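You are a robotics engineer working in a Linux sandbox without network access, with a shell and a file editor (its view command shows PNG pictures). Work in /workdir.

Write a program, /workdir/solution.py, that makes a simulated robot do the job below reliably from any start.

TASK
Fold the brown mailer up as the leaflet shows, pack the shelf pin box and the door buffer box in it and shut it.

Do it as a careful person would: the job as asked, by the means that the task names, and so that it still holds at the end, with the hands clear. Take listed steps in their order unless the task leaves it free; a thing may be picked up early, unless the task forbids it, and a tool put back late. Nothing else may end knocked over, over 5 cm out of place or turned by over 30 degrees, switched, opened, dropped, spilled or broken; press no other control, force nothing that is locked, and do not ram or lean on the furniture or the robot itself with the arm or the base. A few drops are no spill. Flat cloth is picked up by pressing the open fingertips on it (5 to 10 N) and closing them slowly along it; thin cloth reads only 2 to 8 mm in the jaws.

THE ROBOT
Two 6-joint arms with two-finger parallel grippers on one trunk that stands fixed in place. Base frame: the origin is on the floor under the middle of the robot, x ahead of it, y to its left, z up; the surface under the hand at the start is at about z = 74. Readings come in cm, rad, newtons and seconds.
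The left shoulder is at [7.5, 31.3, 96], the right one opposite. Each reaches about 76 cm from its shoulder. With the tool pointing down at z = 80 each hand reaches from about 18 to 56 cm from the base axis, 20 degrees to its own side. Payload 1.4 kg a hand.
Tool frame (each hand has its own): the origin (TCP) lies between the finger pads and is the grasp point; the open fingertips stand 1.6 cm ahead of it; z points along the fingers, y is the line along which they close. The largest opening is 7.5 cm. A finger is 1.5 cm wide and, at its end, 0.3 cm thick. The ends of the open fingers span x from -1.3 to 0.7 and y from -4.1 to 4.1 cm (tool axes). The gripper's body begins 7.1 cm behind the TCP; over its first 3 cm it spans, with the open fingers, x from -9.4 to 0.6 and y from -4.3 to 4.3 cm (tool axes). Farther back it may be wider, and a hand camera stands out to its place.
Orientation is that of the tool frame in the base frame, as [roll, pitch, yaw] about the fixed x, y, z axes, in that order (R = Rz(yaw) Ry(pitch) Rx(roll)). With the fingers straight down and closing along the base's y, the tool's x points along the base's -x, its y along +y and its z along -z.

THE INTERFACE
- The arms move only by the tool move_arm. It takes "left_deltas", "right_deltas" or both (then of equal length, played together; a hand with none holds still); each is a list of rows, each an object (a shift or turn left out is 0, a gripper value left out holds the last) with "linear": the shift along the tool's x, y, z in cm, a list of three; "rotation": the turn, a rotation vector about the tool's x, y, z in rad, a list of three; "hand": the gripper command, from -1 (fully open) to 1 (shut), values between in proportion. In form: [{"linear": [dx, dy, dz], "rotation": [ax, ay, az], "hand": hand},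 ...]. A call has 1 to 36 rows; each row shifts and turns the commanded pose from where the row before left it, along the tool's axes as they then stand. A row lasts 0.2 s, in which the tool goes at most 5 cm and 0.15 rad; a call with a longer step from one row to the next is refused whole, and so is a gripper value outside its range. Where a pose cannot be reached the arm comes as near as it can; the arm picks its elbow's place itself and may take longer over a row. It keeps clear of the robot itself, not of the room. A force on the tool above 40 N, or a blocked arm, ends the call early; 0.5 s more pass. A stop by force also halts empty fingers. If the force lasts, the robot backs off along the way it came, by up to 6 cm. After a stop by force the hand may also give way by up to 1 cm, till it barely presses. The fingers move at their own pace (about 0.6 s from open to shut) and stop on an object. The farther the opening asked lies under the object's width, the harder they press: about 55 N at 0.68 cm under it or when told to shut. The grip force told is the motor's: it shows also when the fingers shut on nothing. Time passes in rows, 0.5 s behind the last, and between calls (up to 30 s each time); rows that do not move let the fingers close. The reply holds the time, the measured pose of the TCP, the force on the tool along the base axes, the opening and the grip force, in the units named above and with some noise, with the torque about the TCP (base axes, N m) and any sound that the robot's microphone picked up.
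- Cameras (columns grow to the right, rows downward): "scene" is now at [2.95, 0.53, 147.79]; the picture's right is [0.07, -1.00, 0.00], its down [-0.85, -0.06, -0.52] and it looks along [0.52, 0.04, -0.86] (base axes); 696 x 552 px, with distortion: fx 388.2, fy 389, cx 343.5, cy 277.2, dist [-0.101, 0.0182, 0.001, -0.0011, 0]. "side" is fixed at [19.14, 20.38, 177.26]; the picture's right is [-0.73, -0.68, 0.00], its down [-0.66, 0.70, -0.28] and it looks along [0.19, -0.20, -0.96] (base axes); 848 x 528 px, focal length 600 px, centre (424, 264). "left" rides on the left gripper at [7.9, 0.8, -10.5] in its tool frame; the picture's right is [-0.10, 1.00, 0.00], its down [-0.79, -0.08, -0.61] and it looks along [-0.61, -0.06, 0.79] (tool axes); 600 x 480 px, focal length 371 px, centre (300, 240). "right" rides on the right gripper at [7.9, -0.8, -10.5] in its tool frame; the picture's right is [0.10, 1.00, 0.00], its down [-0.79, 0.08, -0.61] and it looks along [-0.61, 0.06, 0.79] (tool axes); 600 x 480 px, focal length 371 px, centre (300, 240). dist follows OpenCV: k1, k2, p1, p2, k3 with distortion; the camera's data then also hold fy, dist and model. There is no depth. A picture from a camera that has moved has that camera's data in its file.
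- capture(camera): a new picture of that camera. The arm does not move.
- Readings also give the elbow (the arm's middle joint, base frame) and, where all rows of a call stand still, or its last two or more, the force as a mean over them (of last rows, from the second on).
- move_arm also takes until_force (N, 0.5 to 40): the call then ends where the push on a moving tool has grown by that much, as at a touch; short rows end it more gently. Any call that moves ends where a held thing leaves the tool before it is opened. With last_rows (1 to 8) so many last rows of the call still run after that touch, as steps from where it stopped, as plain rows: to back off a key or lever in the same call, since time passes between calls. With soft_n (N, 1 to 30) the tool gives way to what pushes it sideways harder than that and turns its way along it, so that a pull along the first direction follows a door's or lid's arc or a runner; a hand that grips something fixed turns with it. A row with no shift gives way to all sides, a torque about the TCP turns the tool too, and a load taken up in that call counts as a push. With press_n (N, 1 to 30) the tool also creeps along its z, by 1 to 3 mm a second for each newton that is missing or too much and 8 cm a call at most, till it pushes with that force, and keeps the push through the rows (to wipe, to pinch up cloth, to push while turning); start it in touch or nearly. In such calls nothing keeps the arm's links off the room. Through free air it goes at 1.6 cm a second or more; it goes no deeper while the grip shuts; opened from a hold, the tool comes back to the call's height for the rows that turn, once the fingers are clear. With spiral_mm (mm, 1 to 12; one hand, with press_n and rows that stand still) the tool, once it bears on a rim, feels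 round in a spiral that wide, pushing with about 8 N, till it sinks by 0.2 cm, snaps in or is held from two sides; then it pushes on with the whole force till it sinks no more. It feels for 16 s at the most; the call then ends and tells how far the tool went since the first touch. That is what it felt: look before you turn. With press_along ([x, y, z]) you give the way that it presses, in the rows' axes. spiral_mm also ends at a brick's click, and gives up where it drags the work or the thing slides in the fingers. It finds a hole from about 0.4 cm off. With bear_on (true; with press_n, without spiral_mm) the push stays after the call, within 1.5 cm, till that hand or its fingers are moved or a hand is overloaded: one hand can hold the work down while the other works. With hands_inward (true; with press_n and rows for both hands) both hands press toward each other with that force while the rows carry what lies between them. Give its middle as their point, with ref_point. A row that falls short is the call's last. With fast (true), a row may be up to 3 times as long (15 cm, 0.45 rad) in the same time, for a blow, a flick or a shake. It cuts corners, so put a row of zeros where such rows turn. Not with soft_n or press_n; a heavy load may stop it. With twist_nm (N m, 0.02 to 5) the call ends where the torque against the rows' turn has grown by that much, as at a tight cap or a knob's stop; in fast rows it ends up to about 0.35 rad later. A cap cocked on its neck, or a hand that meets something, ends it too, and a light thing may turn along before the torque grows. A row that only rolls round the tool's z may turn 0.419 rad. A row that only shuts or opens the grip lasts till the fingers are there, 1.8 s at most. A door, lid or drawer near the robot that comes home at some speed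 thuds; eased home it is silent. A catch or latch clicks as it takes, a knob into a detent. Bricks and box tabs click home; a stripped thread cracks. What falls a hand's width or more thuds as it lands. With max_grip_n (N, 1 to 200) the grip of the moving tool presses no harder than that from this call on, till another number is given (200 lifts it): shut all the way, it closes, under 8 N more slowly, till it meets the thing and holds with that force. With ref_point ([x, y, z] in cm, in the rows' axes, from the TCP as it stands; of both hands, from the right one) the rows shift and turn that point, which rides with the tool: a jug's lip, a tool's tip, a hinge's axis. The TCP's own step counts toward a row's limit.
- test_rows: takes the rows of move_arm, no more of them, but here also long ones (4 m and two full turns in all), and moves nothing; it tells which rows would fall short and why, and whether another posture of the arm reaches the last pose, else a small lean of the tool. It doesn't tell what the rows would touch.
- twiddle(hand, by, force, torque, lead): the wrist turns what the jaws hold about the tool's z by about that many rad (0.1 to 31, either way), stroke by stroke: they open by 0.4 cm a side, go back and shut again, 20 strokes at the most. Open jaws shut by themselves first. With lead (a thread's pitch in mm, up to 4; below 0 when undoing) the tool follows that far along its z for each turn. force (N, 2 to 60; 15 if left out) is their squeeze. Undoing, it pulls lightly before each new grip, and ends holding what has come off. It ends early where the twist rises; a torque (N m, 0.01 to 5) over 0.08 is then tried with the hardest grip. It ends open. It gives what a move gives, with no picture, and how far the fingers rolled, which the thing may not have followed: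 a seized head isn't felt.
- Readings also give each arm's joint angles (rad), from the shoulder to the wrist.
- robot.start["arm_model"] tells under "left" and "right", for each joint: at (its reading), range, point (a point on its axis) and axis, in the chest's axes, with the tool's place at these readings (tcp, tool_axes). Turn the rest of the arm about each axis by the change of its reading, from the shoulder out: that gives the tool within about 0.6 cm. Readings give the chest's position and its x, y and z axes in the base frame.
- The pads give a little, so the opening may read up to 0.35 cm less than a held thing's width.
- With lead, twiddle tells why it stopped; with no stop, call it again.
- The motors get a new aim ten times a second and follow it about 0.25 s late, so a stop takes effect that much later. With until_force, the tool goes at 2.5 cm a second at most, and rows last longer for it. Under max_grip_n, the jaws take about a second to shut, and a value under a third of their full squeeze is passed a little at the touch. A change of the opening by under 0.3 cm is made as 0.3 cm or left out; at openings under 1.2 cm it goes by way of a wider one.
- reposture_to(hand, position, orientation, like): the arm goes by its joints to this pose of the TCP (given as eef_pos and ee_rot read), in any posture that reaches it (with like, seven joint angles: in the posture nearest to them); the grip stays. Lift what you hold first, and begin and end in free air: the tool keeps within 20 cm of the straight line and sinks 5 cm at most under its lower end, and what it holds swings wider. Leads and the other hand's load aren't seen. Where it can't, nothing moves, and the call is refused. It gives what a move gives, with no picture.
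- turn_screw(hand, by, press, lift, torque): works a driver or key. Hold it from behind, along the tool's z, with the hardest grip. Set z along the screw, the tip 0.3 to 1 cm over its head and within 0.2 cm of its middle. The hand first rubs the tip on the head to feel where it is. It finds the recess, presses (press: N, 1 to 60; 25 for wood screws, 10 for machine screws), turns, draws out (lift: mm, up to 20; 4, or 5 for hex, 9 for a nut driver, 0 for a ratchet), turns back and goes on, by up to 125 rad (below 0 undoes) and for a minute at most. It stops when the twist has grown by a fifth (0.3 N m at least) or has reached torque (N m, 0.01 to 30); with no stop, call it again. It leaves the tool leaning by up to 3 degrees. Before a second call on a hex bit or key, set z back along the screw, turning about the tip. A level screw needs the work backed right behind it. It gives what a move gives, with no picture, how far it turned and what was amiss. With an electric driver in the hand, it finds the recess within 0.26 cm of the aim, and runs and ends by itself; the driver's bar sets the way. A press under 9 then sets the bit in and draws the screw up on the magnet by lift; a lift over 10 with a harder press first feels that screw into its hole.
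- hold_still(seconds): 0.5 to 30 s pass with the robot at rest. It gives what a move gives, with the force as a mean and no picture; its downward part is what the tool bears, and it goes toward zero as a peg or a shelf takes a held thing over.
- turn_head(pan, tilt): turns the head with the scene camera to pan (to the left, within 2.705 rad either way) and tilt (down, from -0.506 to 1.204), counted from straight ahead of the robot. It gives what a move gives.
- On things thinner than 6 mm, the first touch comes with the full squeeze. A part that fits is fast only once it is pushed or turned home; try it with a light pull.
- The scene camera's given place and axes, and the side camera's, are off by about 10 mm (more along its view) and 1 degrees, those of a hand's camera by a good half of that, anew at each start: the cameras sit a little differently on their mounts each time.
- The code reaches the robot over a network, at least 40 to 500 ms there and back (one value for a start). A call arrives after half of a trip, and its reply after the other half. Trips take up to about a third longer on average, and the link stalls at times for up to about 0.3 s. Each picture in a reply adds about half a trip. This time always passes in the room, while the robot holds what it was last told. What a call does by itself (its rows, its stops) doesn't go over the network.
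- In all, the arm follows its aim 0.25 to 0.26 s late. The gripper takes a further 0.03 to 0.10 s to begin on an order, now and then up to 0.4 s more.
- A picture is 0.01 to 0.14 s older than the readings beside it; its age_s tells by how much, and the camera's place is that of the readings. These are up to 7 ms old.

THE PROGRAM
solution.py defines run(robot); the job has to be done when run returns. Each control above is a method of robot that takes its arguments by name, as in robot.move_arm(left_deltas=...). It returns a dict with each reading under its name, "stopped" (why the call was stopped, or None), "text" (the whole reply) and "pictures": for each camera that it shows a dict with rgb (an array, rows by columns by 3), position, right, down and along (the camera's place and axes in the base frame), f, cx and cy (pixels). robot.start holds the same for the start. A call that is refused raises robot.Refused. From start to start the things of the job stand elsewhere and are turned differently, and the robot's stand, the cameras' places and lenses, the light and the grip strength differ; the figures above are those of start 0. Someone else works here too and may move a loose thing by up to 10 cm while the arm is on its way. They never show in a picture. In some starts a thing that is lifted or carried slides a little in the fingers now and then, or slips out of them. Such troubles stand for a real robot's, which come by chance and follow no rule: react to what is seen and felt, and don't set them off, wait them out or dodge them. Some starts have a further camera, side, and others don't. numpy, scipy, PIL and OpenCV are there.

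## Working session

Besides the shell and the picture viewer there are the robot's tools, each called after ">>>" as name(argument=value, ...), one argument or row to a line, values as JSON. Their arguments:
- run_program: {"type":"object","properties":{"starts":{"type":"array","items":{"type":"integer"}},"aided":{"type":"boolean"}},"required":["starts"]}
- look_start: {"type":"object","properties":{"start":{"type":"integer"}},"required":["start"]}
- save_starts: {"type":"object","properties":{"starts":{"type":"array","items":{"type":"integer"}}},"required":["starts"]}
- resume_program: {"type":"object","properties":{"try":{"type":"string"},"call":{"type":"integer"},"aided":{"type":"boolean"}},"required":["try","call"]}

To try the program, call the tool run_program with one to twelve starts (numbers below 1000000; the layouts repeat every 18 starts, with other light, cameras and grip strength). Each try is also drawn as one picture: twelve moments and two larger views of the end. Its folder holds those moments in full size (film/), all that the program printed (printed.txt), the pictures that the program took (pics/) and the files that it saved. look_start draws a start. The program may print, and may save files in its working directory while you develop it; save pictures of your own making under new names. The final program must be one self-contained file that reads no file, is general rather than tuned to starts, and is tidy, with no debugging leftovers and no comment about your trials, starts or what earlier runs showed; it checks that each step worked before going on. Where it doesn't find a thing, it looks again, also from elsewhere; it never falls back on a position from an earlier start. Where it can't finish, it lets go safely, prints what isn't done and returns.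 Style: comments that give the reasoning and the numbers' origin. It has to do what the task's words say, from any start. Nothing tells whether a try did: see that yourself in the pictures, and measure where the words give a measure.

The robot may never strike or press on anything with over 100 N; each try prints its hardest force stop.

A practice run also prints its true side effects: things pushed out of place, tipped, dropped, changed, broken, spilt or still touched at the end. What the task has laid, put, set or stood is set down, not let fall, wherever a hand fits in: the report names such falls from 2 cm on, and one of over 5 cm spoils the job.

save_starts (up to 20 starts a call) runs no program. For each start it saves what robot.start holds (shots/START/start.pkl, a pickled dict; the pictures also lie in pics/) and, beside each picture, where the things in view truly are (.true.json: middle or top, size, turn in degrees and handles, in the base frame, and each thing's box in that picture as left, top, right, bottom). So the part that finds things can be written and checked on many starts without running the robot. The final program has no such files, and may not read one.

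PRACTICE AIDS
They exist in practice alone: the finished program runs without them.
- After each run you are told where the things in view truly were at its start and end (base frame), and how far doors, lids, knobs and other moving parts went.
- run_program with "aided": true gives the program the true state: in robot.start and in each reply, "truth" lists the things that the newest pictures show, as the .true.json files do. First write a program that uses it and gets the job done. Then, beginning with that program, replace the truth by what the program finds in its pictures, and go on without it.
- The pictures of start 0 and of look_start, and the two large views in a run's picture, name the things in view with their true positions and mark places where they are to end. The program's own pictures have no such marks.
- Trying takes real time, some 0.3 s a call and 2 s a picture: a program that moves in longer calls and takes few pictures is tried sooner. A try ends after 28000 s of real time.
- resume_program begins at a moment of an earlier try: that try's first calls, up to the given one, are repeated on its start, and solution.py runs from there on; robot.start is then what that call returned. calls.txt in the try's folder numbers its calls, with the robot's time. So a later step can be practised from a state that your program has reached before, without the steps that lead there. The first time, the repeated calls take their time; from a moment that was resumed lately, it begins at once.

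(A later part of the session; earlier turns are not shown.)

```bash
cd /workdir && cat src/c2_fold.py src/c3_lid.py
```

```text
# ---------------------------------------------------------------- the folds

# Moment under which a crease gives way, N cm; about 2 for each cm of its length.
YIELD = {"wall": 42, "lid": 39, "side": 26, "wing": 24, "ear": 11}


def hold_base(job, hand, x=3, y=-2.5):
    job.press({hand: job.pose((SIGN[hand] * x, y, CARD), leaning(hand, 12, 8), -ALONG_Y)}, 22)


def fold_ear(job, hand, wall):
    """Sweeps an ear round with the closed fingers, far past its place, as it springs back."""
    rig, s, t, ear = job.rig, SIGN[hand], 1 if wall == "back" else -1, f"{hand} {wall} ear"
    radius = 4.2

    def at(angle, moment=YIELD["ear"]):
        # Pushed high up, a front ear would tip its wall inward and dig into the side panel.
        low = np.interp(angle, [50, 110], [1, 0]) if wall == "front" else 0
        rot, shift = job.frame(ear, **{ear: angle})
        tip = rot @ vec(s * (EAR_X + radius), t * (HALF_Y + 3.5 - 2.2 * low), -0.6) + shift
        # At a lean of 43 degrees the fingers' slanting edge stands upright, like a rod.
        return job.pose(tip, leaning(hand, 43 - 4 * low, 15 * low), s * ALONG_X, push=rot[:, 2] * moment / radius)

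    rot, shift = job.frame(ear)
    behind = np.max(t * (SLABS[ear] @ rot.T + shift)[:, 1]) + 1.8
    start = job.shifted(at(0, 0), 0, t * behind - job.local(at(0).tip)[1], 0)
    rig.travel(**{hand: job.shifted(start, 5 * s, 0, 8)})
    rig.move(hand, job.shifted(start, 5 * s, 0, 0), start)
    st(job,hand,'start')
    rig.move(hand, *[at(angle) for angle in np.linspace(0, 150, 10)], step=0.6)
    st(job,hand,'over')
    rig.wait(10)
    rig.move(hand, *[at(angle, 0) for angle in (130, 110, 90, 65)], step=1)
    rig.move(hand, job.shifted(rig.goal[hand], 2 * s, 0, 0), job.shifted(rig.goal[hand], 3 * s, 0, 6))
    job.shape[ear] = 80
    st(job,hand,'off')


def on_front_wall(job, angle, moment=YIELD["wall"], depth=1.5, clear=0):
    """The right hand's closed fingers behind the front wall, depth cm from its edge."""
    along, normal, crease = vec(0, -cos(angle), sin(angle)), vec(0, sin(angle), cos(angle)), vec(5, -HALF_Y, CARD / 2)
    if angle <= 90:
        edge = crease + WALL * along
        tip = edge - vec(0, 0.65 + clear, min(depth, edge[2] - 0.2))
        # While the wall lies low only friction lifts it, which takes a push toward the crease.
        push = moment / WALL * (normal - along * np.interp(angle, [20, 60], [1.05, 0]))
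    else:
        tip = crease + (WALL - depth) * along - normal * CARD / 2 - 0.5 * sin(angle) * ALONG_Y
        push = moment / (WALL - depth) * normal
    fingers = leaning("right", np.interp(angle, [20, 110], [10, 33]), np.interp(angle, [20, 60], [5, 0]))
    return job.pose(tip, fingers, ALONG_X, push=push)


def overbend_front_wall(job):
    rig, rest = job.rig, job.shape["front"]
    start = on_front_wall(job, rest, 0, clear=1.8)
    rig.travel(right=start.shifted(9 * UP))
    rig.move("right", start)
    rig.move("right", *[on_front_wall(job, angle) for angle in np.linspace(rest, 135, 12)], step=0.5)
    st(job,'right','135')
    rig.move("right", on_front_wall(job, 142, 60), step=0.3)
    st(job,'right','142')
    rig.wait(30)
    st(job,'right','held')
    rig.move("right", *[on_front_wall(job, angle, moment) for angle, moment in ((130, 30), (110, 20), (90, 10), (65, 0))])
    rig.move("right", rig.goal["right"].shifted(9 * UP))
    job.shape["front"] = 84
    st(job,'right','rest')


def hold_by_ear(job, hand):
    """Pinches a folded back ear, stands the back wall upright by it and bears down."""
    rig, s, ear = job.rig, SIGN[hand], f"{hand} back ear"

    def at(gap, **creases):
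        return job.pose((s * (EAR_X + 3.8), HALF_Y + 3.2, CARD / 2), (-s * sin(25), -cos(25), 0), s * ALONG_X, gap,
                        panel=ear, **creases)

    grip = at(4.5)
    rig.travel(**{hand: grip.shifted(-9 * grip.rot[:, 2])})
    rig.move(hand, grip, step=1.5)
    rig.move(hand, *[at(0)] * 6, max_grip_n=200)
    st(job,hand,'shut')
    job.shape.update({"back": 90, ear: 86})
    rig.move(hand, at(0).but(push=-3 * UP), at(0).but(push=-12 * UP), step=0.6)
    st(job,hand,'upright')


def fold_side(job, hand):
    """Folds one side up, over the ears and down inside, while the other hand has the box in its grip."""
    rig, s, holder = job.rig, SIGN[hand], OTHER[hand]
    outer, rim, inner = (f"{hand} {name}" for name in ("outer", "rim", "inner"))
    radius, y = 4.0, 0.5

    def finger(point, lean, gap, push):
        """The inner finger's end at point."""
        outward = vec(s * cos(lean), 0, -sin(lean))
        return job.pose(point + outward * (gap + FINGER) / 2, leaning(hand, lean, 15), -ALONG_Y, gap, push)

    def under(angle, clear=0):
        lean, gap = np.interp(angle, [15, 75], [45, 0]), np.interp(angle, [45, 75], [0, 5.5])
        along, normal = vec(s * cos(angle), 0, sin(angle)), vec(-s * sin(angle), 0, cos(angle))
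        edge = vec(s * (HALF_X + clear), y, CARD / 2) + (SIDE_X - HALF_X) * along
        point = edge + 2.6 * leaning(hand, lean) + 0.6 * vec(s * cos(lean), 0, -sin(lean))
        return finger(point, lean, gap, (normal - along * cos(angle)) * (clear == 0) * YIELD["side"] / (SIDE_X - HALF_X))

    def over(bend):
        creases = {outer: 90, rim: min(0.6 * bend, 90), inner: bend - min(0.6 * bend, 90)}
        rot, shift = job.frame(inner, **creases)
        point = rot @ vec(s * (INNER_X + radius), y, -FINGER / 2) + shift
        gap = np.clip(HALF_X - s * point[0] + np.interp(bend, [95, 115], [1.2, 0]), 0.8, 5.5)
        push = rot[:, 2] * YIELD["side"] / radius
        if bend > 90:       # from here on the jaws do the sideways part
            push = vec(-s, 0, push[2] * (bend < 140))
        return finger(point, 0, gap if bend > 60 else 5.5, push)

    # The holder tips the box, so that the panel's edge leaves the table.
    held, (rot, shift) = rig.goal[holder], placements(job.shape)["base"]
    pivot, tilt = rot @ vec(-s * HALF_X, 0, 0) + shift, turn(rot[:, 1], -s * 8)
    tipped = Pose(pivot + tilt @ (held.tip - pivot), tilt @ held.rot, held.gap, -4 * UP, -s * 30 * rot[:, 1])
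    rig.move(holder, tipped, step=0.6)
    st(job,holder,'tipped')
    rig.travel(**{hand: under(13, 4).shifted(7 * UP)})
    rig.move(hand, under(13, 4), under(13, 0.5), step=1.2)
    st(job,hand,'under')
    rig.move_together({holder: [held], hand: [under(20)]}, step=0.5)
    st(job,hand,'20')
    for A in ((30,45),(60,75),(90,)):
        rig.move(hand, *[under(angle) for angle in A], step=0.8)
        st(job,hand,str(A))
    for A in ((20,40,60),(75,90),(105,120),(135,150)):
        rig.move(hand, *[over(bend) for bend in A], step=0.5)
        st(job,hand,str(A))
    snap_tabs(job, hand)


def snap_tabs(job, hand):
    """Squeezes the inner wall home. Rolling the hand lets it ride up, so that its tabs pass over the base."""
    rig, (_, y, z) = job.rig, job.tip(hand)

    def at(x, lean, gap):
        return job.pose((SIGN[hand] * (HALF_X - x), y, z), leaning(hand, lean, 15), -ALONG_Y, gap)

    rig.move(hand, at(1.0, 0, 2.0), *[at(0.8, 2, 0)] * 4, step=0.3, max_grip_n=200)
    st(job,hand,'shut')
    rig.move(hand, *[at(0.5, 9, 0)] * 4, step=0.5)
    st(job,hand,'9')
    rig.move(hand, *[at(0.4, 0, 0)] * 2, step=0.5)
    st(job,hand,'0')
    rig.move(hand, *[at(0.4, 0, 2.6)] * 4)
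    st(job,hand,'open')


def hold_by_side(job, hand):
    """Grips the finished side that the open jaws straddle, and bears down."""
    job.rig.move(hand, *[job.rig.goal[hand].but(gap=0)] * 6, max_grip_n=25)
    job.rig.move(hand, job.rig.goal[hand].but(push=-12 * UP))


def let_go(job, hand, gap=3, back=8):
    """Opens the jaws a little and draws them off along the fingers."""
    free = job.rig.goal[hand].but(push=(0, 0, 0), twist=(0, 0, 0))
    job.rig.move(hand, free, *[free.but(gap=gap)] * 4, free.but(gap=gap).shifted(-back * free.rot[:, 2]), max_grip_n=200)


# ---------------------------------------------------------------- the lid

def pinch(job, hand, pose, force, back=7):
    """Comes in along the open fingers and shuts them. Returns the opening that is left."""
    rig = job.rig
    rig.travel(**{hand: pose.shifted(-back * pose.rot[:, 2])})
    rig.move(hand, pose, step=1.5)
    rig.move(hand, *[pose.but(gap=0)] * 7, max_grip_n=force)
    return rig.opening(hand)


def hold_by_front(job, hand):
    s = SIGN[hand]
    grip = job.pose((s * 5.5, -HALF_Y, 4.0), leaning(hand, 38), s * ALONG_X, 4)
    job.rig.travel(**{hand: grip.shifted(12 * UP - 7 * grip.rot[:, 2])})
    pinch(job, hand, grip, 200)
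    job.rig.move(hand, grip.but(gap=0, push=-12 * UP))
    st(job,hand,'front held')


def crease_wing(job, hand):
    """Twists a wing up, then squeezes it flat on the lid, so that it stays at about a right angle."""
    rig, s, wing = job.rig, SIGN[hand], f"{hand} wing"

    def fingers(lid):
        slant = np.interp(lid, [-45, -10, 20], [12, 27, 38])
        return -s * cos(slant), -sin(slant), 0

    def at(lid, angle, gap=0):
        return job.pose((s * 13.3, 21.3, CARD / 2), fingers(lid), -ALONG_Y, gap, panel=wing, lid=lid, **{wing: angle})

    def astride(x, front, rear):
        return job.pose((s * (WING_X + x), 21.0, (front + rear) / 2), fingers(0), -ALONG_Y, front - rear, panel="lid", lid=0)

    lid, angle = job.shape["lid"], job.shape.get(wing, 0)
    pinch(job, hand, at(lid, angle, 5.5).but(rot=at(lid, max(angle, 30)).rot), 25, 5)
    st(job,hand,'wing held')
    for A in (((lid / 2 + 12, 30), (24, 35)), ((10, 60), (0, 90)), ((-8, 112),), ((0, 85), (0, 60))):
        rig.move(hand, *[at(*a) for a in A], step=1)
        st(job,hand,str(A))
    let_go(job, hand, 3.5)
    st(job,hand,'free')
    rig.move(hand, astride(8, 2.4, -3.6))
    rig.move(hand, astride(4, 2.4, -3.6), astride(-0.7, 2.6, -3.0), step=0.7)
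    st(job,hand,'in')
    rig.move(hand, astride(-1.5, 2.6, -0.2), astride(-3, 2.2, -0.2), step=0.5)
    st(job,hand,'over')
    rig.move(hand, *[astride(-3, 0.4, 0.4)] * 8, max_grip_n=30)
    st(job,hand,'flat')
    rig.move(hand, astride(-3, 2.4, -0.6), astride(0, 3, -1), astride(7, 3, -1), max_grip_n=200)
    job.shape.update({"lid": 0, wing: 88})
    st(job,hand,'done')


def on_tuck(job, lid, tuck, gap=0, push=(0, 0, 0)):
    pose = job.pose((4, 29.3, CARD / 2), (-sin(25), -cos(25), 0), ALONG_X, gap, panel="tuck", lid=lid, tuck=tuck)
    return pose.but(push=push)


def crease_tuck(job):
    """Bends the tuck only as far as it must go to get in, as its spring is what keeps the lid shut."""
    rig, lid = job.rig, job.shape["lid"]
    pinch(job, "right", on_tuck(job, lid, 0, 6).but(rot=on_tuck(job, 15, 0).rot), 30, 5)
    st(job,'right','tuck held')
    for A in (((12, 0), (5, 30)), ((-25, 75),), ((-50, 115),), ((-20, 85), (8, 56))):
        rig.move("right", *[on_tuck(job, *a) for a in A], step=1)
        st(job,'right',str(A))


def lower_lid(job):
    """Bears down on the corner between lid and tuck. Pushed from behind, the light box would slide."""
    rig, half = job.rig, 1.7

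    def at(lid):
        rot, shift = job.frame("lid", lid=lid, back=90)
        corner = rot @ vec(0, TUCK_Y, 0) + shift
        # One finger rests on the tuck at first, the other on the lid later on.
        forward = np.interp(lid, [0, 50], [18, 0])
        slope = min(64 + lid - 90 - forward, 90 - lid + forward)
        return job.pose(corner - half * np.tan(np.radians(slope)) * UP, leaning("right", 20, forward), ALONG_X, 2 * half)

    first = job.shape["lid"]
    rig.travel(right=at(first).shifted(4 * UP))
    rig.move("right", at(first), step=0.6)
    st(job,'right','on')
    for A in ((10,20),(30,40),(50,60),(70,78,85)):
        rig.move("right", *[at(lid) for lid in A], step=0.5)
        st(job,'right',str(A))
    rig.wait(20)
    rig.move("right", *[at(lid) for lid in (78, 70, 60, 50)], at(50).shifted(4 * UP), step=0.7)
    st(job,'right','off')
    job.shape["lid"] = 55


def tuck_in(job):
    """One hand backs the box. Of the other, one finger bears on the lid and one bends the tuck inside the front wall."""
    rig = job.rig

    def at(lid, tuck, depth, push=0):
        rot, shift = job.frame("lid", lid=lid)
        rear = rot @ vec(0, TUCK_Y - 3, 0) + shift
        rot, shift = job.frame("tuck", lid=lid, tuck=tuck)
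        front = rot @ vec(0, TUCK_Y + depth, 0) + shift
        _, span, rise = rear - front
        forward = max(np.degrees(np.arctan2(rise, span)), 0)
        fingers = vec(0, sin(forward), -cos(forward)) * cos(28) - ALONG_X * sin(28)
        middle = (front + rear) / 2 + UP * max(-rise, 0) / 2
        return job.pose(middle, fingers, ALONG_X, np.hypot(span, rise), vec(0, push, -push / 3))

    stop = job.pose((0, HALF_Y + 0.5, 4.5), leaning("left", 30), -ALONG_X)
    rig.travel(right=at(40, 57, 3.5).shifted(3 * UP))
    rig.move("right", at(40, 57, 3.5), at(59, 62, 3.7), step=0.6)
    st(job,'right','59')
    rig.travel(left=job.shifted(stop, -3, 1.2, 10))
    rig.move("left", job.shifted(stop, 0, 1.2, 0), stop, step=1.2)
    st(job,'left','stop')
    for A in (((59,80,3.8,2.5),(59,97,3.8,4.5)),((59,112,3.8,6.5),),((66,110,3.4,5.5),),((74,105,2.6,3.5),)):
        rig.move_together({"right": [at(*a) for a in A], "left": [stop.but(push=-at(*a).push * [1, 1, 0]) for a in A]}, step=0.4)
        st(job,'right',str(A))
    rig.move_together({"right": [at(75, 70, 2.6), at(76, 20, 2.6)], "left": [stop, job.shifted(stop, 0, 1, 0)]}, step=0.7)
    st(job,'right','open')
    rig.move("right", at(90, 0, 2.6), at(90, 0, 2.6).but(push=-10 * UP), step=0.4)
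    st(job,'right','home')
    job.shape.update(lid=90, tuck=90)
```

```bash
cd /workdir && ls exp && for f in g4 h1 h2 h3 i1; do echo "=== $f"; cat exp/$f.py 2>/dev/null; done; cat dry.py; cat dev.py; cat t12.py; cat last.sh
```

```text
common.py
devlib.py
e1.py
e10.py
e11.py
e12.py
e2.py
e3.py
e4.py
e5.py
e6.py
e7.py
e8.py
e9.py
f1.py
f2.py
g1.py
g2.py
g3.py
g4.py
g5.py
g6.py
g7.py
h1.py
h2.py
h3.py
h4.py
h5.py
h6.py
h7.py
h8.py
h9.py
i1.py
i2.py
i3.py
i4.py
=== g4
DEV_N=33
def run(robot):
    job=resume(robot); rig=job.rig; h='right'
    def wp(tb,tl,w,be,Mw=0,Ml=0,Mg=None,gap=0):
        p=job.pose(vec(12.9,20.5,.15),(-cos(be),sin(be),0),(0,-1,0),gap,panel='right wing',back=tb,lid=tl,**{'right wing':w})
        R,c=placements(job.shape)['base']; P=R.T@(p.tip-c)
        arms=np.array([P[1:]-(HALF_Y,0),P[1:]-(HALF_Y+WALL*cos(tb),WALL*sin(tb))])[:,::-1]*[-1,1]
        A=np.c_[arms,[10,10]]  # least effort: 10 Ncm of twist count as 1 N
        u=np.linalg.lstsq(A,vec(Mw,Ml),rcond=None)[0]
        return p.but(push=R@vec(0,*u[:2]),twist=R@vec(u[2]*10,0,0))
    def go(q,**kw):
        p=wp(*q); rig.move(h,p,step=1,**kw); R=placements(job.shape)['base'][0]
        st(job,h,str(q)+str(np.round(R.T@p.push)[1:])+'%.0f'%(R.T@p.twist)[0])
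    for q in ((15,5,45,-5,40,20),(45,6,40,-15,42,20),(85,6,30,-22,42,20),(50,3,35,-25,5,0)): go(q,max_grip_n=20)
    for q in ((48,-10,35,-25,0,-35),(52,-28,35,-25,5,-40),(75,-38,25,-28,30,-40),(100,-48,15,-33,42,-40),(135,-70,10,-42,45,-40),(168,-98,10,-50,60,-40)): go(q,max_grip_n=200)
    for q in ((140,-80,10,-42,25,-25),(95,-48,15,-33,0,0)): go(q)
    p=wp(*q,gap=4); rig.move(h,p); rig.move(h,p.shifted(-p.rot[:,2]*5)); st(job,h,'free')
    rig.look('scene'); rig.wait(1); st(job,h)
=== h1
def leaning(hand, lean, forward=0):
    return unit(vec(-SIGN[hand]*sin(lean), sin(forward), -cos(lean)))
def run(robot):
    job=resume(robot); rig=job.rig
    print(fmt(job.shape)); q=job.look(back=5,lid=8); print(q,fmt(job.shape),tr())
    job.press({'left':job.pose((-6,-8.8,CARD),leaning('left',20),-ALONG_X)},24); st(job,'left','hold')
    R,c=placements(job.shape)['base']; c=c+R@vec(0,-HALF_Y,0); g=rig.goal['right'].but(push=(0,0,0),twist=(0,0,0))
    def lifted(a,M):
        T=turn(R[:,0],a); r=T@(g.tip-c); r2=r-R[:,0]*(r@R[:,0])
        return g.but(tip=c+r,rot=T@g.rot,push=M*np.cross(R[:,0],r2)/(r2@r2))
    for a in (10,25,42): rig.move('right',lifted(a-8,42),lifted(a,42),step=1); st(job,'right','lift %d'%a)
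    rig.move('right',lifted(25,20),lifted(10,0),lifted(0,0),step=1.5); st(job,'right','down')
    p=rig.goal['right'].but(gap=4); rig.move('right',p,p,p.shifted(R@vec(4,-2.5,2)))
    job.lift_off('left'); job.park()
    q=job.look(back=5,lid=8,front=20,**{'right wing':15}); print(q,fmt(job.shape)); st(job,'right')
=== h2
def leaning(hand, lean, forward=0):
    return unit(vec(-SIGN[hand]*sin(lean), sin(forward), -cos(lean)))
def run(robot):
    job=resume(robot); rig=job.rig; h='right'
    job.shape.update(back=72,lid=-43,front=12)
    S=job.shape; job.drag({'left':(-8,-3,CARD),'right':(8,-3,CARD)},[dict(x=S['x']+t*(41-S['x']),y=S['y']*(1-t),yaw=S['yaw']+t*(-90-S['yaw'])) for t in np.linspace(0,1,6)]); job.park()
    print(job.look(back=5,lid=8),fmt(job.shape)); st(job,h,'dragged')
    job.press({'left':job.pose((-4,2.2,CARD),leaning('left',33),-ALONG_X)},24); st(job,'left','hold')
    def at(a,M=42,off=0):
        d=vec(0,-cos(a),sin(a)); n=vec(0,sin(a),cos(a)); c=vec(5,-HALF_Y,.15)
        if a<=90:
            e=c+WALL*d; tip=e-vec(0,.65+off,min(1.5,e[2]-.2)); push=M/WALL*n-d*M/42*np.interp(a,[20,60],[7,0])
        else:
            tip=c+(WALL-1.5)*d-n*.15-vec(0,.5*sin(a),0); push=M/(WALL-1.5)*n
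        return job.pose(tip,leaning(h,np.interp(a,[20,110],[10,33]),np.interp(a,[20,60],[5,0])),ALONG_X,0,push)
    rig.travel(right=at(12,0,1.5).shifted(9*UP)); rig.move(h,at(12,0,1.5)); st(job,h,'down')
    rig.move(h,at(12,0),at(12),step=.5); st(job,h,'in')
    for a in (25,45,70,90,110,130): rig.move(h,at(a-8),at(a),step=.5); st(job,h,'a%d'%a)
    def back():
        rig.move(h,at(110,20),at(90,10),at(70,0),at(55,0,.5)); st(job,h,'rest')
    def fore(): rig.move(h,at(70,0),at(90,10),at(110,25),at(130),step=1); st(job,h,'130')
    back(); fore(); rig.wait(30); st(job,h,'held'); back()
    rig.wait(30); st(job,h,'later')
    for k in range(2): fore(); back()
    fore()
    for a,M in ((145,60),(155,90),(163,120),(166,140)):
        rig.move(h,at(a,M),step=.5); st(job,h,'a%d'%a)
    rig.move(h,at(150,50),at(130,30)); back()
    rig.move(h,at(55,0,1).shifted(8*UP)); job.lift_off('left'); job.park()
    q=job.look(back=5,lid=8); rig.wait(1); st(job,'right')
=== h3
def leaning(hand, lean, forward=0):
    return unit(vec(-SIGN[hand]*sin(lean), sin(forward)*cos(lean), -cos(lean)*cos(forward)))
def fold_ear(job,h,wall):
    rig=job.rig; s=SIGN[h]; t=1 if wall=='back' else -1; name=f'{h} {wall} ear'
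    hinge=vec(s*EAR_X,t*(HALF_Y-5*cos(job.shape[wall])),3.6); r=4.2
    def at(a,M=11):
        d=vec(s*cos(a),-t*sin(a),0); n=vec(-s*sin(a),-t*cos(a),0)
        return job.pose(hinge+r*d-.75*n,leaning(h,43),s*ALONG_X,0,M/r*n)
    a0=min(job.shape.get(name,0),0)
    start=job.pose(hinge+vec(s*4,t*(EAR*sin(-a0)+2),.3),leaning(h,47,10*t+5),s*ALONG_X)
    out=placements(job.shape)['base'][0]@ALONG_X*s
    rig.travel(**{h:start.shifted(5*out+8*UP)}); rig.move(h,start.shifted(5*out),start); st(job,h,'start')
    for A in ((0,),(20,40,60),(75,90,105),(120,135,148)):
        rig.move(h,*[at(a) for a in A],step=.6); st(job,h,str(A))
    rig.wait(10); st(job,h,'held')
    rig.move(h,*[at(a,0) for a in (130,110,90,70)],step=1)
    rig.move(h,rig.goal[h].shifted(2*out),rig.goal[h].shifted(3*out+6*UP)); st(job,h,'off')
    job.shape[name]=80
def run(robot):
    job=resume(robot); rig=job.rig
    job.shape.update({k:v for k,v in tshape().items() if k in PANELS}); print(job.look(back=5,lid=8),fmt(job.shape))
    for h in ('right','left'):
        o=OTHER[h]
        job.press({o:job.pose((SIGN[o]*3,-2.5,CARD),leaning(o,15,10),-ALONG_Y)},22); st(job,o,'hold')
        for wall in ('back','front'): fold_ear(job,h,wall)
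        job.lift_off(o); job.park()
        print(job.look(back=5,lid=8),fmt(job.shape)); st(job,h)
=== i1
def fmt(s): return '%.1f %.1f %.1f '%(s['x'],s['y'],s['yaw'])+' | '.join(' '.join('%.0f'%s.get(h+' '+k,0) for k in ('rim','inner','wing')) for h in HANDS)+' f%.0f b%.0f l%.0f t%.0f'%(s.get('front',0),s.get('back',0),s.get('lid',0),s.get('tuck',0))
def run(robot):
    job=resume(robot); rig=job.rig; h='left'
    job.shape.update({'left outer':90,'left rim':90,'left inner':90,'back':88,'lid':-46,'front':88,'right wing':20})
    _,y,z=job.tip(h)
    def at(lean,gap): return job.pose((-10.4,y,z),leaning(h,lean,15),-ALONG_Y,gap)
    rig.move(h,at(6,2.6)); rig.move(h,*[at(6,0)]*6,max_grip_n=25); st(job,h,'shut')
    for a in (0,-6): rig.move(h,at(a,0),at(a,0),step=.5); st(job,h,'roll %d'%a)
    rig.move(h,at(0,0),step=.5); st(job,h,'0')
    S=dict(job.shape); R,c=placements(S)['base']; job.shape.update(x=40,y=0,yaw=-90); R2,c2=placements(job.shape)['base']
    rig.move_together({k:[Pose(R2@R.T@(g.tip-c)+c2,R2@R.T@g.rot,0,-2*UP)] for k,g in rig.goal.items()},step=.6); st(job,h,'moved')
    let_go(job,'left'); let_go(job,'right'); job.park()
    print(job.look(lid=8),fmt(job.shape)); rig.wait(.5); st(job,'left')
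    hold_by_front(job,'right'); crease_wing(job,'left')
    rig.travel(left=PARKED['left']); st(job,'left','parked')
"""dry run of solution.py: no physics, reports IK margins and clearances per call"""
import pickle,sys,os,numpy as np
src=open('/workdir/solution.py').read(); os.makedirs('/tmp/dry',exist_ok=True); os.chdir('/tmp/dry')
G={}; exec(compile(src,'solution.py','exec'),G)
sys.path.insert(0,'/workdir'); import chk
ST=chk.ST; Rig,Job,Pose,HANDS=G['Rig'],G['Job'],G['Pose'],G['HANDS']
VERB=len(sys.argv)>1
class Fake:
    start=ST
    def __getattr__(s,k): return lambda **kw: {**ST,'truth':[],'stopped':None}
cache={}
def pts(p):
    g=round(p.gap*2)/2
    if g not in cache: cache[g]=chk.tool_points(g)
    P,L=cache[g]; return P@p.rot.T+p.tip,L
N=[0]
def play(rig,tracks,**kw):
    rows={h:rig.rows(h,p) for h,p in tracks.items()}; n=max(map(len,rows.values())); N[0]+=n+3
    worst={}
    def note(k,v,w=''):
        if k not in worst or v<worst[k][0]: worst[k]=(v,w)
    for i in list(range(0,n,2))+[n-1]:
        now={h:(rows[h][min(i,len(rows[h])-1)][3] if h in rows else rig.goal[h]) for h in HANDS}; W={h:pts(now[h]) for h in HANDS}
        for h in rows:
            q=rows[h][min(i,len(rows[h])-1)][2]; a=rig.arms[h]; m=np.degrees(np.minimum(q-a.limits[0],a.limits[1]-q)); note('marg',m.min(),h[0]+'j%d'%(m.argmin()+1))
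            P,L=W[h]; far=(L!='tip')&(L!='finger'); note('tab',P[far,2].min()-74,h[0]+L[far][P[far,2].argmin()])
            note('plat',np.linalg.norm(np.maximum(np.c_[P[:,0]-16.5,np.abs(P[:,1])-42,P[:,2]-89.5],0),axis=1).min(),h[0])
            job=G['JOB'][0]
            if job is not None and job.shape:
                D=chk.panel_dist(P[far],job.shape); d,nm,l=min((d.min(),k,L[far][d.argmin()]) for k,d in D.items()); note('card',d,h[0]+l+'/'+nm)
                F=L=='finger'; D=chk.panel_dist(P[F],job.shape); d,nm=min((d.min(),k) for k,d in D.items() if 'ear' not in k); note('fing',d,h[0]+'/'+nm)
        note('hands',np.linalg.norm(W['left'][0][::2,None]-W['right'][0][None,::2],axis=2).min())
    for h,r in rows.items(): _,rig.aim[h],rig.guess[h],rig.goal[h]=r[-1]
    lim=dict(marg=6,tab=1.5,plat=3,card=1,fing=.5,hands=4); bad=[f'{k} {v:.1f} {w}' for k,(v,w) in worst.items() if v<lim[k] or VERB]
    if bad:
        f=sys._getframe(1); ch=[]
        while f and f.f_code.co_name!='<module>':
            if f.f_code.co_name not in('move','move_together','travel'): ch.append('%s:%d'%(f.f_code.co_name,f.f_lineno))
            f=f.f_back
        print('<'.join(ch[:3]),'n=%d'%n,' | '.join(bad))
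    return True
Rig.play=play; Rig.pose=lambda s,h:s.goal[h]; Rig.look=lambda s,c:None; Rig.opening=lambda s,h:max(getattr(s,'goal',{}).get(h,Pose((0,0,0),0)).gap,.22)
Job.look=lambda s,*a,**k:1.0; G['st']=lambda *a,**k:None; G['keep']=lambda *a,**k:None
if 'dry_hook' in G: G['dry_hook']()
G['run'](Fake()); print('dry ok, about %d s'%(N[0]*.2))
import pickle,json,glob,sys,os
for f in sorted(glob.glob('/workdir/src/[ab]*.py')): exec(compile(open(f).read(),f,'exec'))
np.set_printoptions(precision=2,suppress=True,linewidth=170)
def load(p):
    c=json.load(open(p+'.json')); c['rgb']=cv2.imread(p+'.png')[...,::-1]; return c
def draw(v,cam,shape,k=1,reach=0):
    im=cv2.resize(np.clip(v.rgb[...,::-1],0,255).astype(np.uint8),None,fx=k,fy=k,interpolation=cv2.INTER_CUBIC)
    for n,(R,t) in placements(shape).items():
        P=SLABS[n][len(SLABS[n])//2:]@R.T+t
        if ((P-cam[0])@cam[1][:,2]).min()<1: continue
        cv2.polylines(im,[np.round(((v.project(P,cam)+.5)*k-.5)*16).astype(np.int32)],True,(0,0,255),1,cv2.LINE_AA,4)
    if reach:
        i,f,n,_=match_outline(v,cam,shape,reach)
        for q in f: cv2.circle(im,tuple(np.round((q+.5)*k-.5).astype(int)),1,(0,255,0),-1)
    return im
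def grid(ims,cols,w):
    ims=[cv2.resize(i,(w,int(w*ims[0].shape[0]/ims[0].shape[1])),interpolation=cv2.INTER_AREA) for i in ims]
    while len(ims)%cols: ims.append(ims[0]*0)
    return np.vstack([np.hstack(ims[i:i+cols]) for i in range(0,len(ims),cols)])
from chk import *
def P(shape,panel,tip,f,c,gap=0,**a):
    R,t=placements({**shape,**a})[panel]; return Pose(R@vec(*tip)+t,R@axes(vec(*f),vec(*c)),gap),{**shape,**a}
def marg(h,p):
    a=ARMS[h]; q,miss=a.inverse(p.tip,p.rot,a.facing(p.tip,p.rot)); m=np.degrees(np.minimum(q-a.limits[0],a.limits[1]-q))
    W,L=world(p); far=(L!='tip')&(L!='finger')
    plat=np.linalg.norm(np.maximum(np.c_[W[:,0]-16.5,np.abs(W[:,1])-42,W[:,2]-89.5],0),axis=1).min()
    return '%s%d:%2.0f t%.0f p%.0f'%('X' if miss>.2 else 'j',m.argmin()+1,m.min(),W[far,2].min()-74,plat)
if __name__=='__main__':
  for yaw in (-105,-115):
   for be in (-12,-22):
    for cx in (25,33):
        S=dict(x=cx,y=0,yaw=yaw); o=[]
        for tb,tl,w in ((0,0,38),(45,6,38),(85,6,30),(50,-28,35),(100,-48,25),(135,-65,20),(165,-82,20)):
            o.append(marg('right',P(S,'right wing',(12.5,20,.15),(-cos(be),sin(be),0),(0,-1,0),back=tb,lid=tl,**{'right wing':w})[0]))
        print(yaw,be,cx,' | '.join(o))
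  for yaw in (-90,-100):
   for be in (-12,-22):
    for w in (30,55):
        S=dict(x=39,y=0,yaw=yaw); p,_=P(S,'right wing',(12.5,20,.15),(-cos(be),sin(be),0),(0,-1,0),back=86,lid=-38,**{'right wing':w}); R,t=placements(S)['base']; c=R@vec(0,-HALF_Y,0)+t; o=[]
        for a in (0,20,40,60):
            T=turn(R[:,0],a); o.append(marg('right',Pose(c+T@(p.tip-c),T@p.rot)))
        o.append(marg('right',p.shifted(-p.rot[:,2]*5)))
        print('B',yaw,be,w,' | '.join(o))
#!/bin/bash
ls -d /workdir/runs/* | sort | tail -1
```

```bash
cd /workdir; ls runs | tail -30; ls shots/4 shots/4/pics; cat shots/4/pics/*scene*.true.json | head -c 3500
```

```text
019_start4
020_start4
021_start4
022_start4
023_start4
024_start4
025_start4
026_start4
027_start4
028_start4
029_start4
030_start4
031_start4
032_start4
033_start4
034_start4
035_start4
036_start4
037_start4
038_start4
039_start4
040_start4
041_start4
042_start4
043_start4
044_start4
045_start4
046_start4
047_start4
048_start4
shots/4:
pics
start.pkl

shots/4/pics:
000_left.json
000_left.png
000_left.true.json
000_right.json
000_right.png
000_right.true.json
000_scene.json
000_scene.png
000_scene.true.json
000_side.json
000_side.png
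000_side.true.json
{"time_s": 0.0, "things": [{"name": "brown mailer", "centre": [30.3, -1.3, 74.1], "size": [21.6, 13.3, 0.3], "yaw": -91.0, "tilt": 0, "foot_top_z": [74.0, 74.3], "box": [304, 252, 394, 306]}, {"name": "shelf pin box", "centre": [39.8, 30.0, 74.9], "size": [7.0, 4.5, 1.9], "yaw": -76.0, "tilt": 0, "foot_top_z": [74.0, 75.9], "box": [210, 237, 241, 262]}, {"name": "brown mailer inside", "top": [30.7, -1.3, 74.3], "size": [17.2, 10.6], "yaw": -91.0}, {"name": "door buffer box", "centre": [21.1, -36.4, 74.9], "size": [7.5, 5.0, 1.8], "yaw": 23.0, "tilt": 0, "foot_top_z": [74.0, 75.8], "box": [477, 287, 513, 314]}, {"name": "brown mailer left outer wall", "centre": [30.6, 12.7, 74.1], "moves": "turns", "axis": [1.0, -0.03, 0.0], "pivot": [30.5, 9.5, 74.1], "now": 0.0, "shut_open": [90.0, 0.0], "box": [278, 255, 305, 307]}, {"name": "brown mailer right outer wall", "centre": [29.9, -15.3, 74.1], "moves": "turns", "axis": [-1.0, 0.03, 0.0], "pivot": [30.0, -12.1, 74.1], "now": 0.0, "shut_open": [90.0, 0.0], "box": [389, 251, 420, 303]}, {"name": "brown mailer left wall top", "centre": [30.7, 16.2, 74.1], "moves": "turns", "axis": [1.0, -0.03, 0.0], "pivot": [30.7, 15.8, 74.1], "now": 0.0, "shut_open": [90.0, 0.0], "box": [275, 257, 281, 305]}, {"name": "brown mailer right wall top", "centre": [29.8, -18.8, 74.1], "moves": "turns", "axis": [-1.0, 0.03, 0.0], "pivot": [29.8, -18.4, 74.1], "now": 0.0, "shut_open": [90.0, 0.0], "box": [415, 253, 422, 301]}, {"name": "brown mailer left inner wall", "centre": [30.8, 19.6, 74.1], "handles": [[30.9, 22.0, 74.1]], "moves": "turns", "axis": [1.0, -0.03, 0.0], "pivot": [30.7, 16.5, 74.1], "now": 0.0, "shut_open": [90.0, 0.0], "box": [250, 257, 278, 305]}, {"name": "brown mailer right back ear", "centre": [39.6, -15.0, 74.1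], "handles": [[39.1, -17.5, 74.1]], "moves": "turns", "axis": [-1.0, 0.03, 0.0], "pivot": [39.9, -12.0, 74.1], "now": 0.0, "shut_open": [90.0, 0.0], "box": [386, 232, 412, 252]}, {"name": "brown mailer left back ear", "centre": [40.3, 12.0, 74.1], "handles": [[39.9, 14.4, 74.1]], "moves": "turns", "axis": [1.0, -0.03, 0.0], "pivot": [40.4, 9.0, 74.1], "now": 0.0, "shut_open": [90.0, 0.0], "box": [283, 234, 306, 255]}, {"name": "brown mailer right inner wall", "centre": [29.7, -22.2, 74.1], "handles": [[29.7, -24.5, 74.1]], "moves": "turns", "axis": [-1.0, 0.03, 0.0], "pivot": [29.8, -19.1, 74.1], "now": 0.0, "shut_open": [90.0, 0.0], "box": [417, 253, 447, 301]}, {"name": "brown mailer left front ear", "centre": [20.9, 12.4, 74.1], "handles": [[21.4, 14.9, 74.1]], "moves": "turns", "axis": [1.0, -0.03, 0.0], "pivot": [20.7, 9.5, 74.1], "now": -0.0, "shut_open": [90.0, 0.0], "box": [279, 307, 305, 326]}, {"name": "brown mailer right front ear", "centre": [20.3, -14.5, 74.1], "handles": [[20.6, -17.0, 74.1]], "moves": "turns", "axis": [-1.0, 0.03, 0.0], "pivot": [20.1, -11.5, 74.1], "now": -0.0, "shut_open": [90.0, 0.0], "box": [393, 303, 420, 319]}, {"name": "brown mailer back wall", "centre": [40.1, -1.5, 74.1], "moves": "turns", "axis": [-0.03, -1.0, 0.0], "pivot": [36.9, -1.5, 74.1], "now": -0.0, "shut_open": [90.0, 0.0], "box": [306, 231, 388, 255]}, {"name": "brown mailer front wall", "centre": [20.5, -1.0, 74.1], "moves": "turns", "axis": [0.03, 1.0, 0.0], "pivot": [23.6, -1.1, 74.1], "now": 0.0, "shut_open": [90.0, 0.0], "box": [305, 303, 394, 324]}]}
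```

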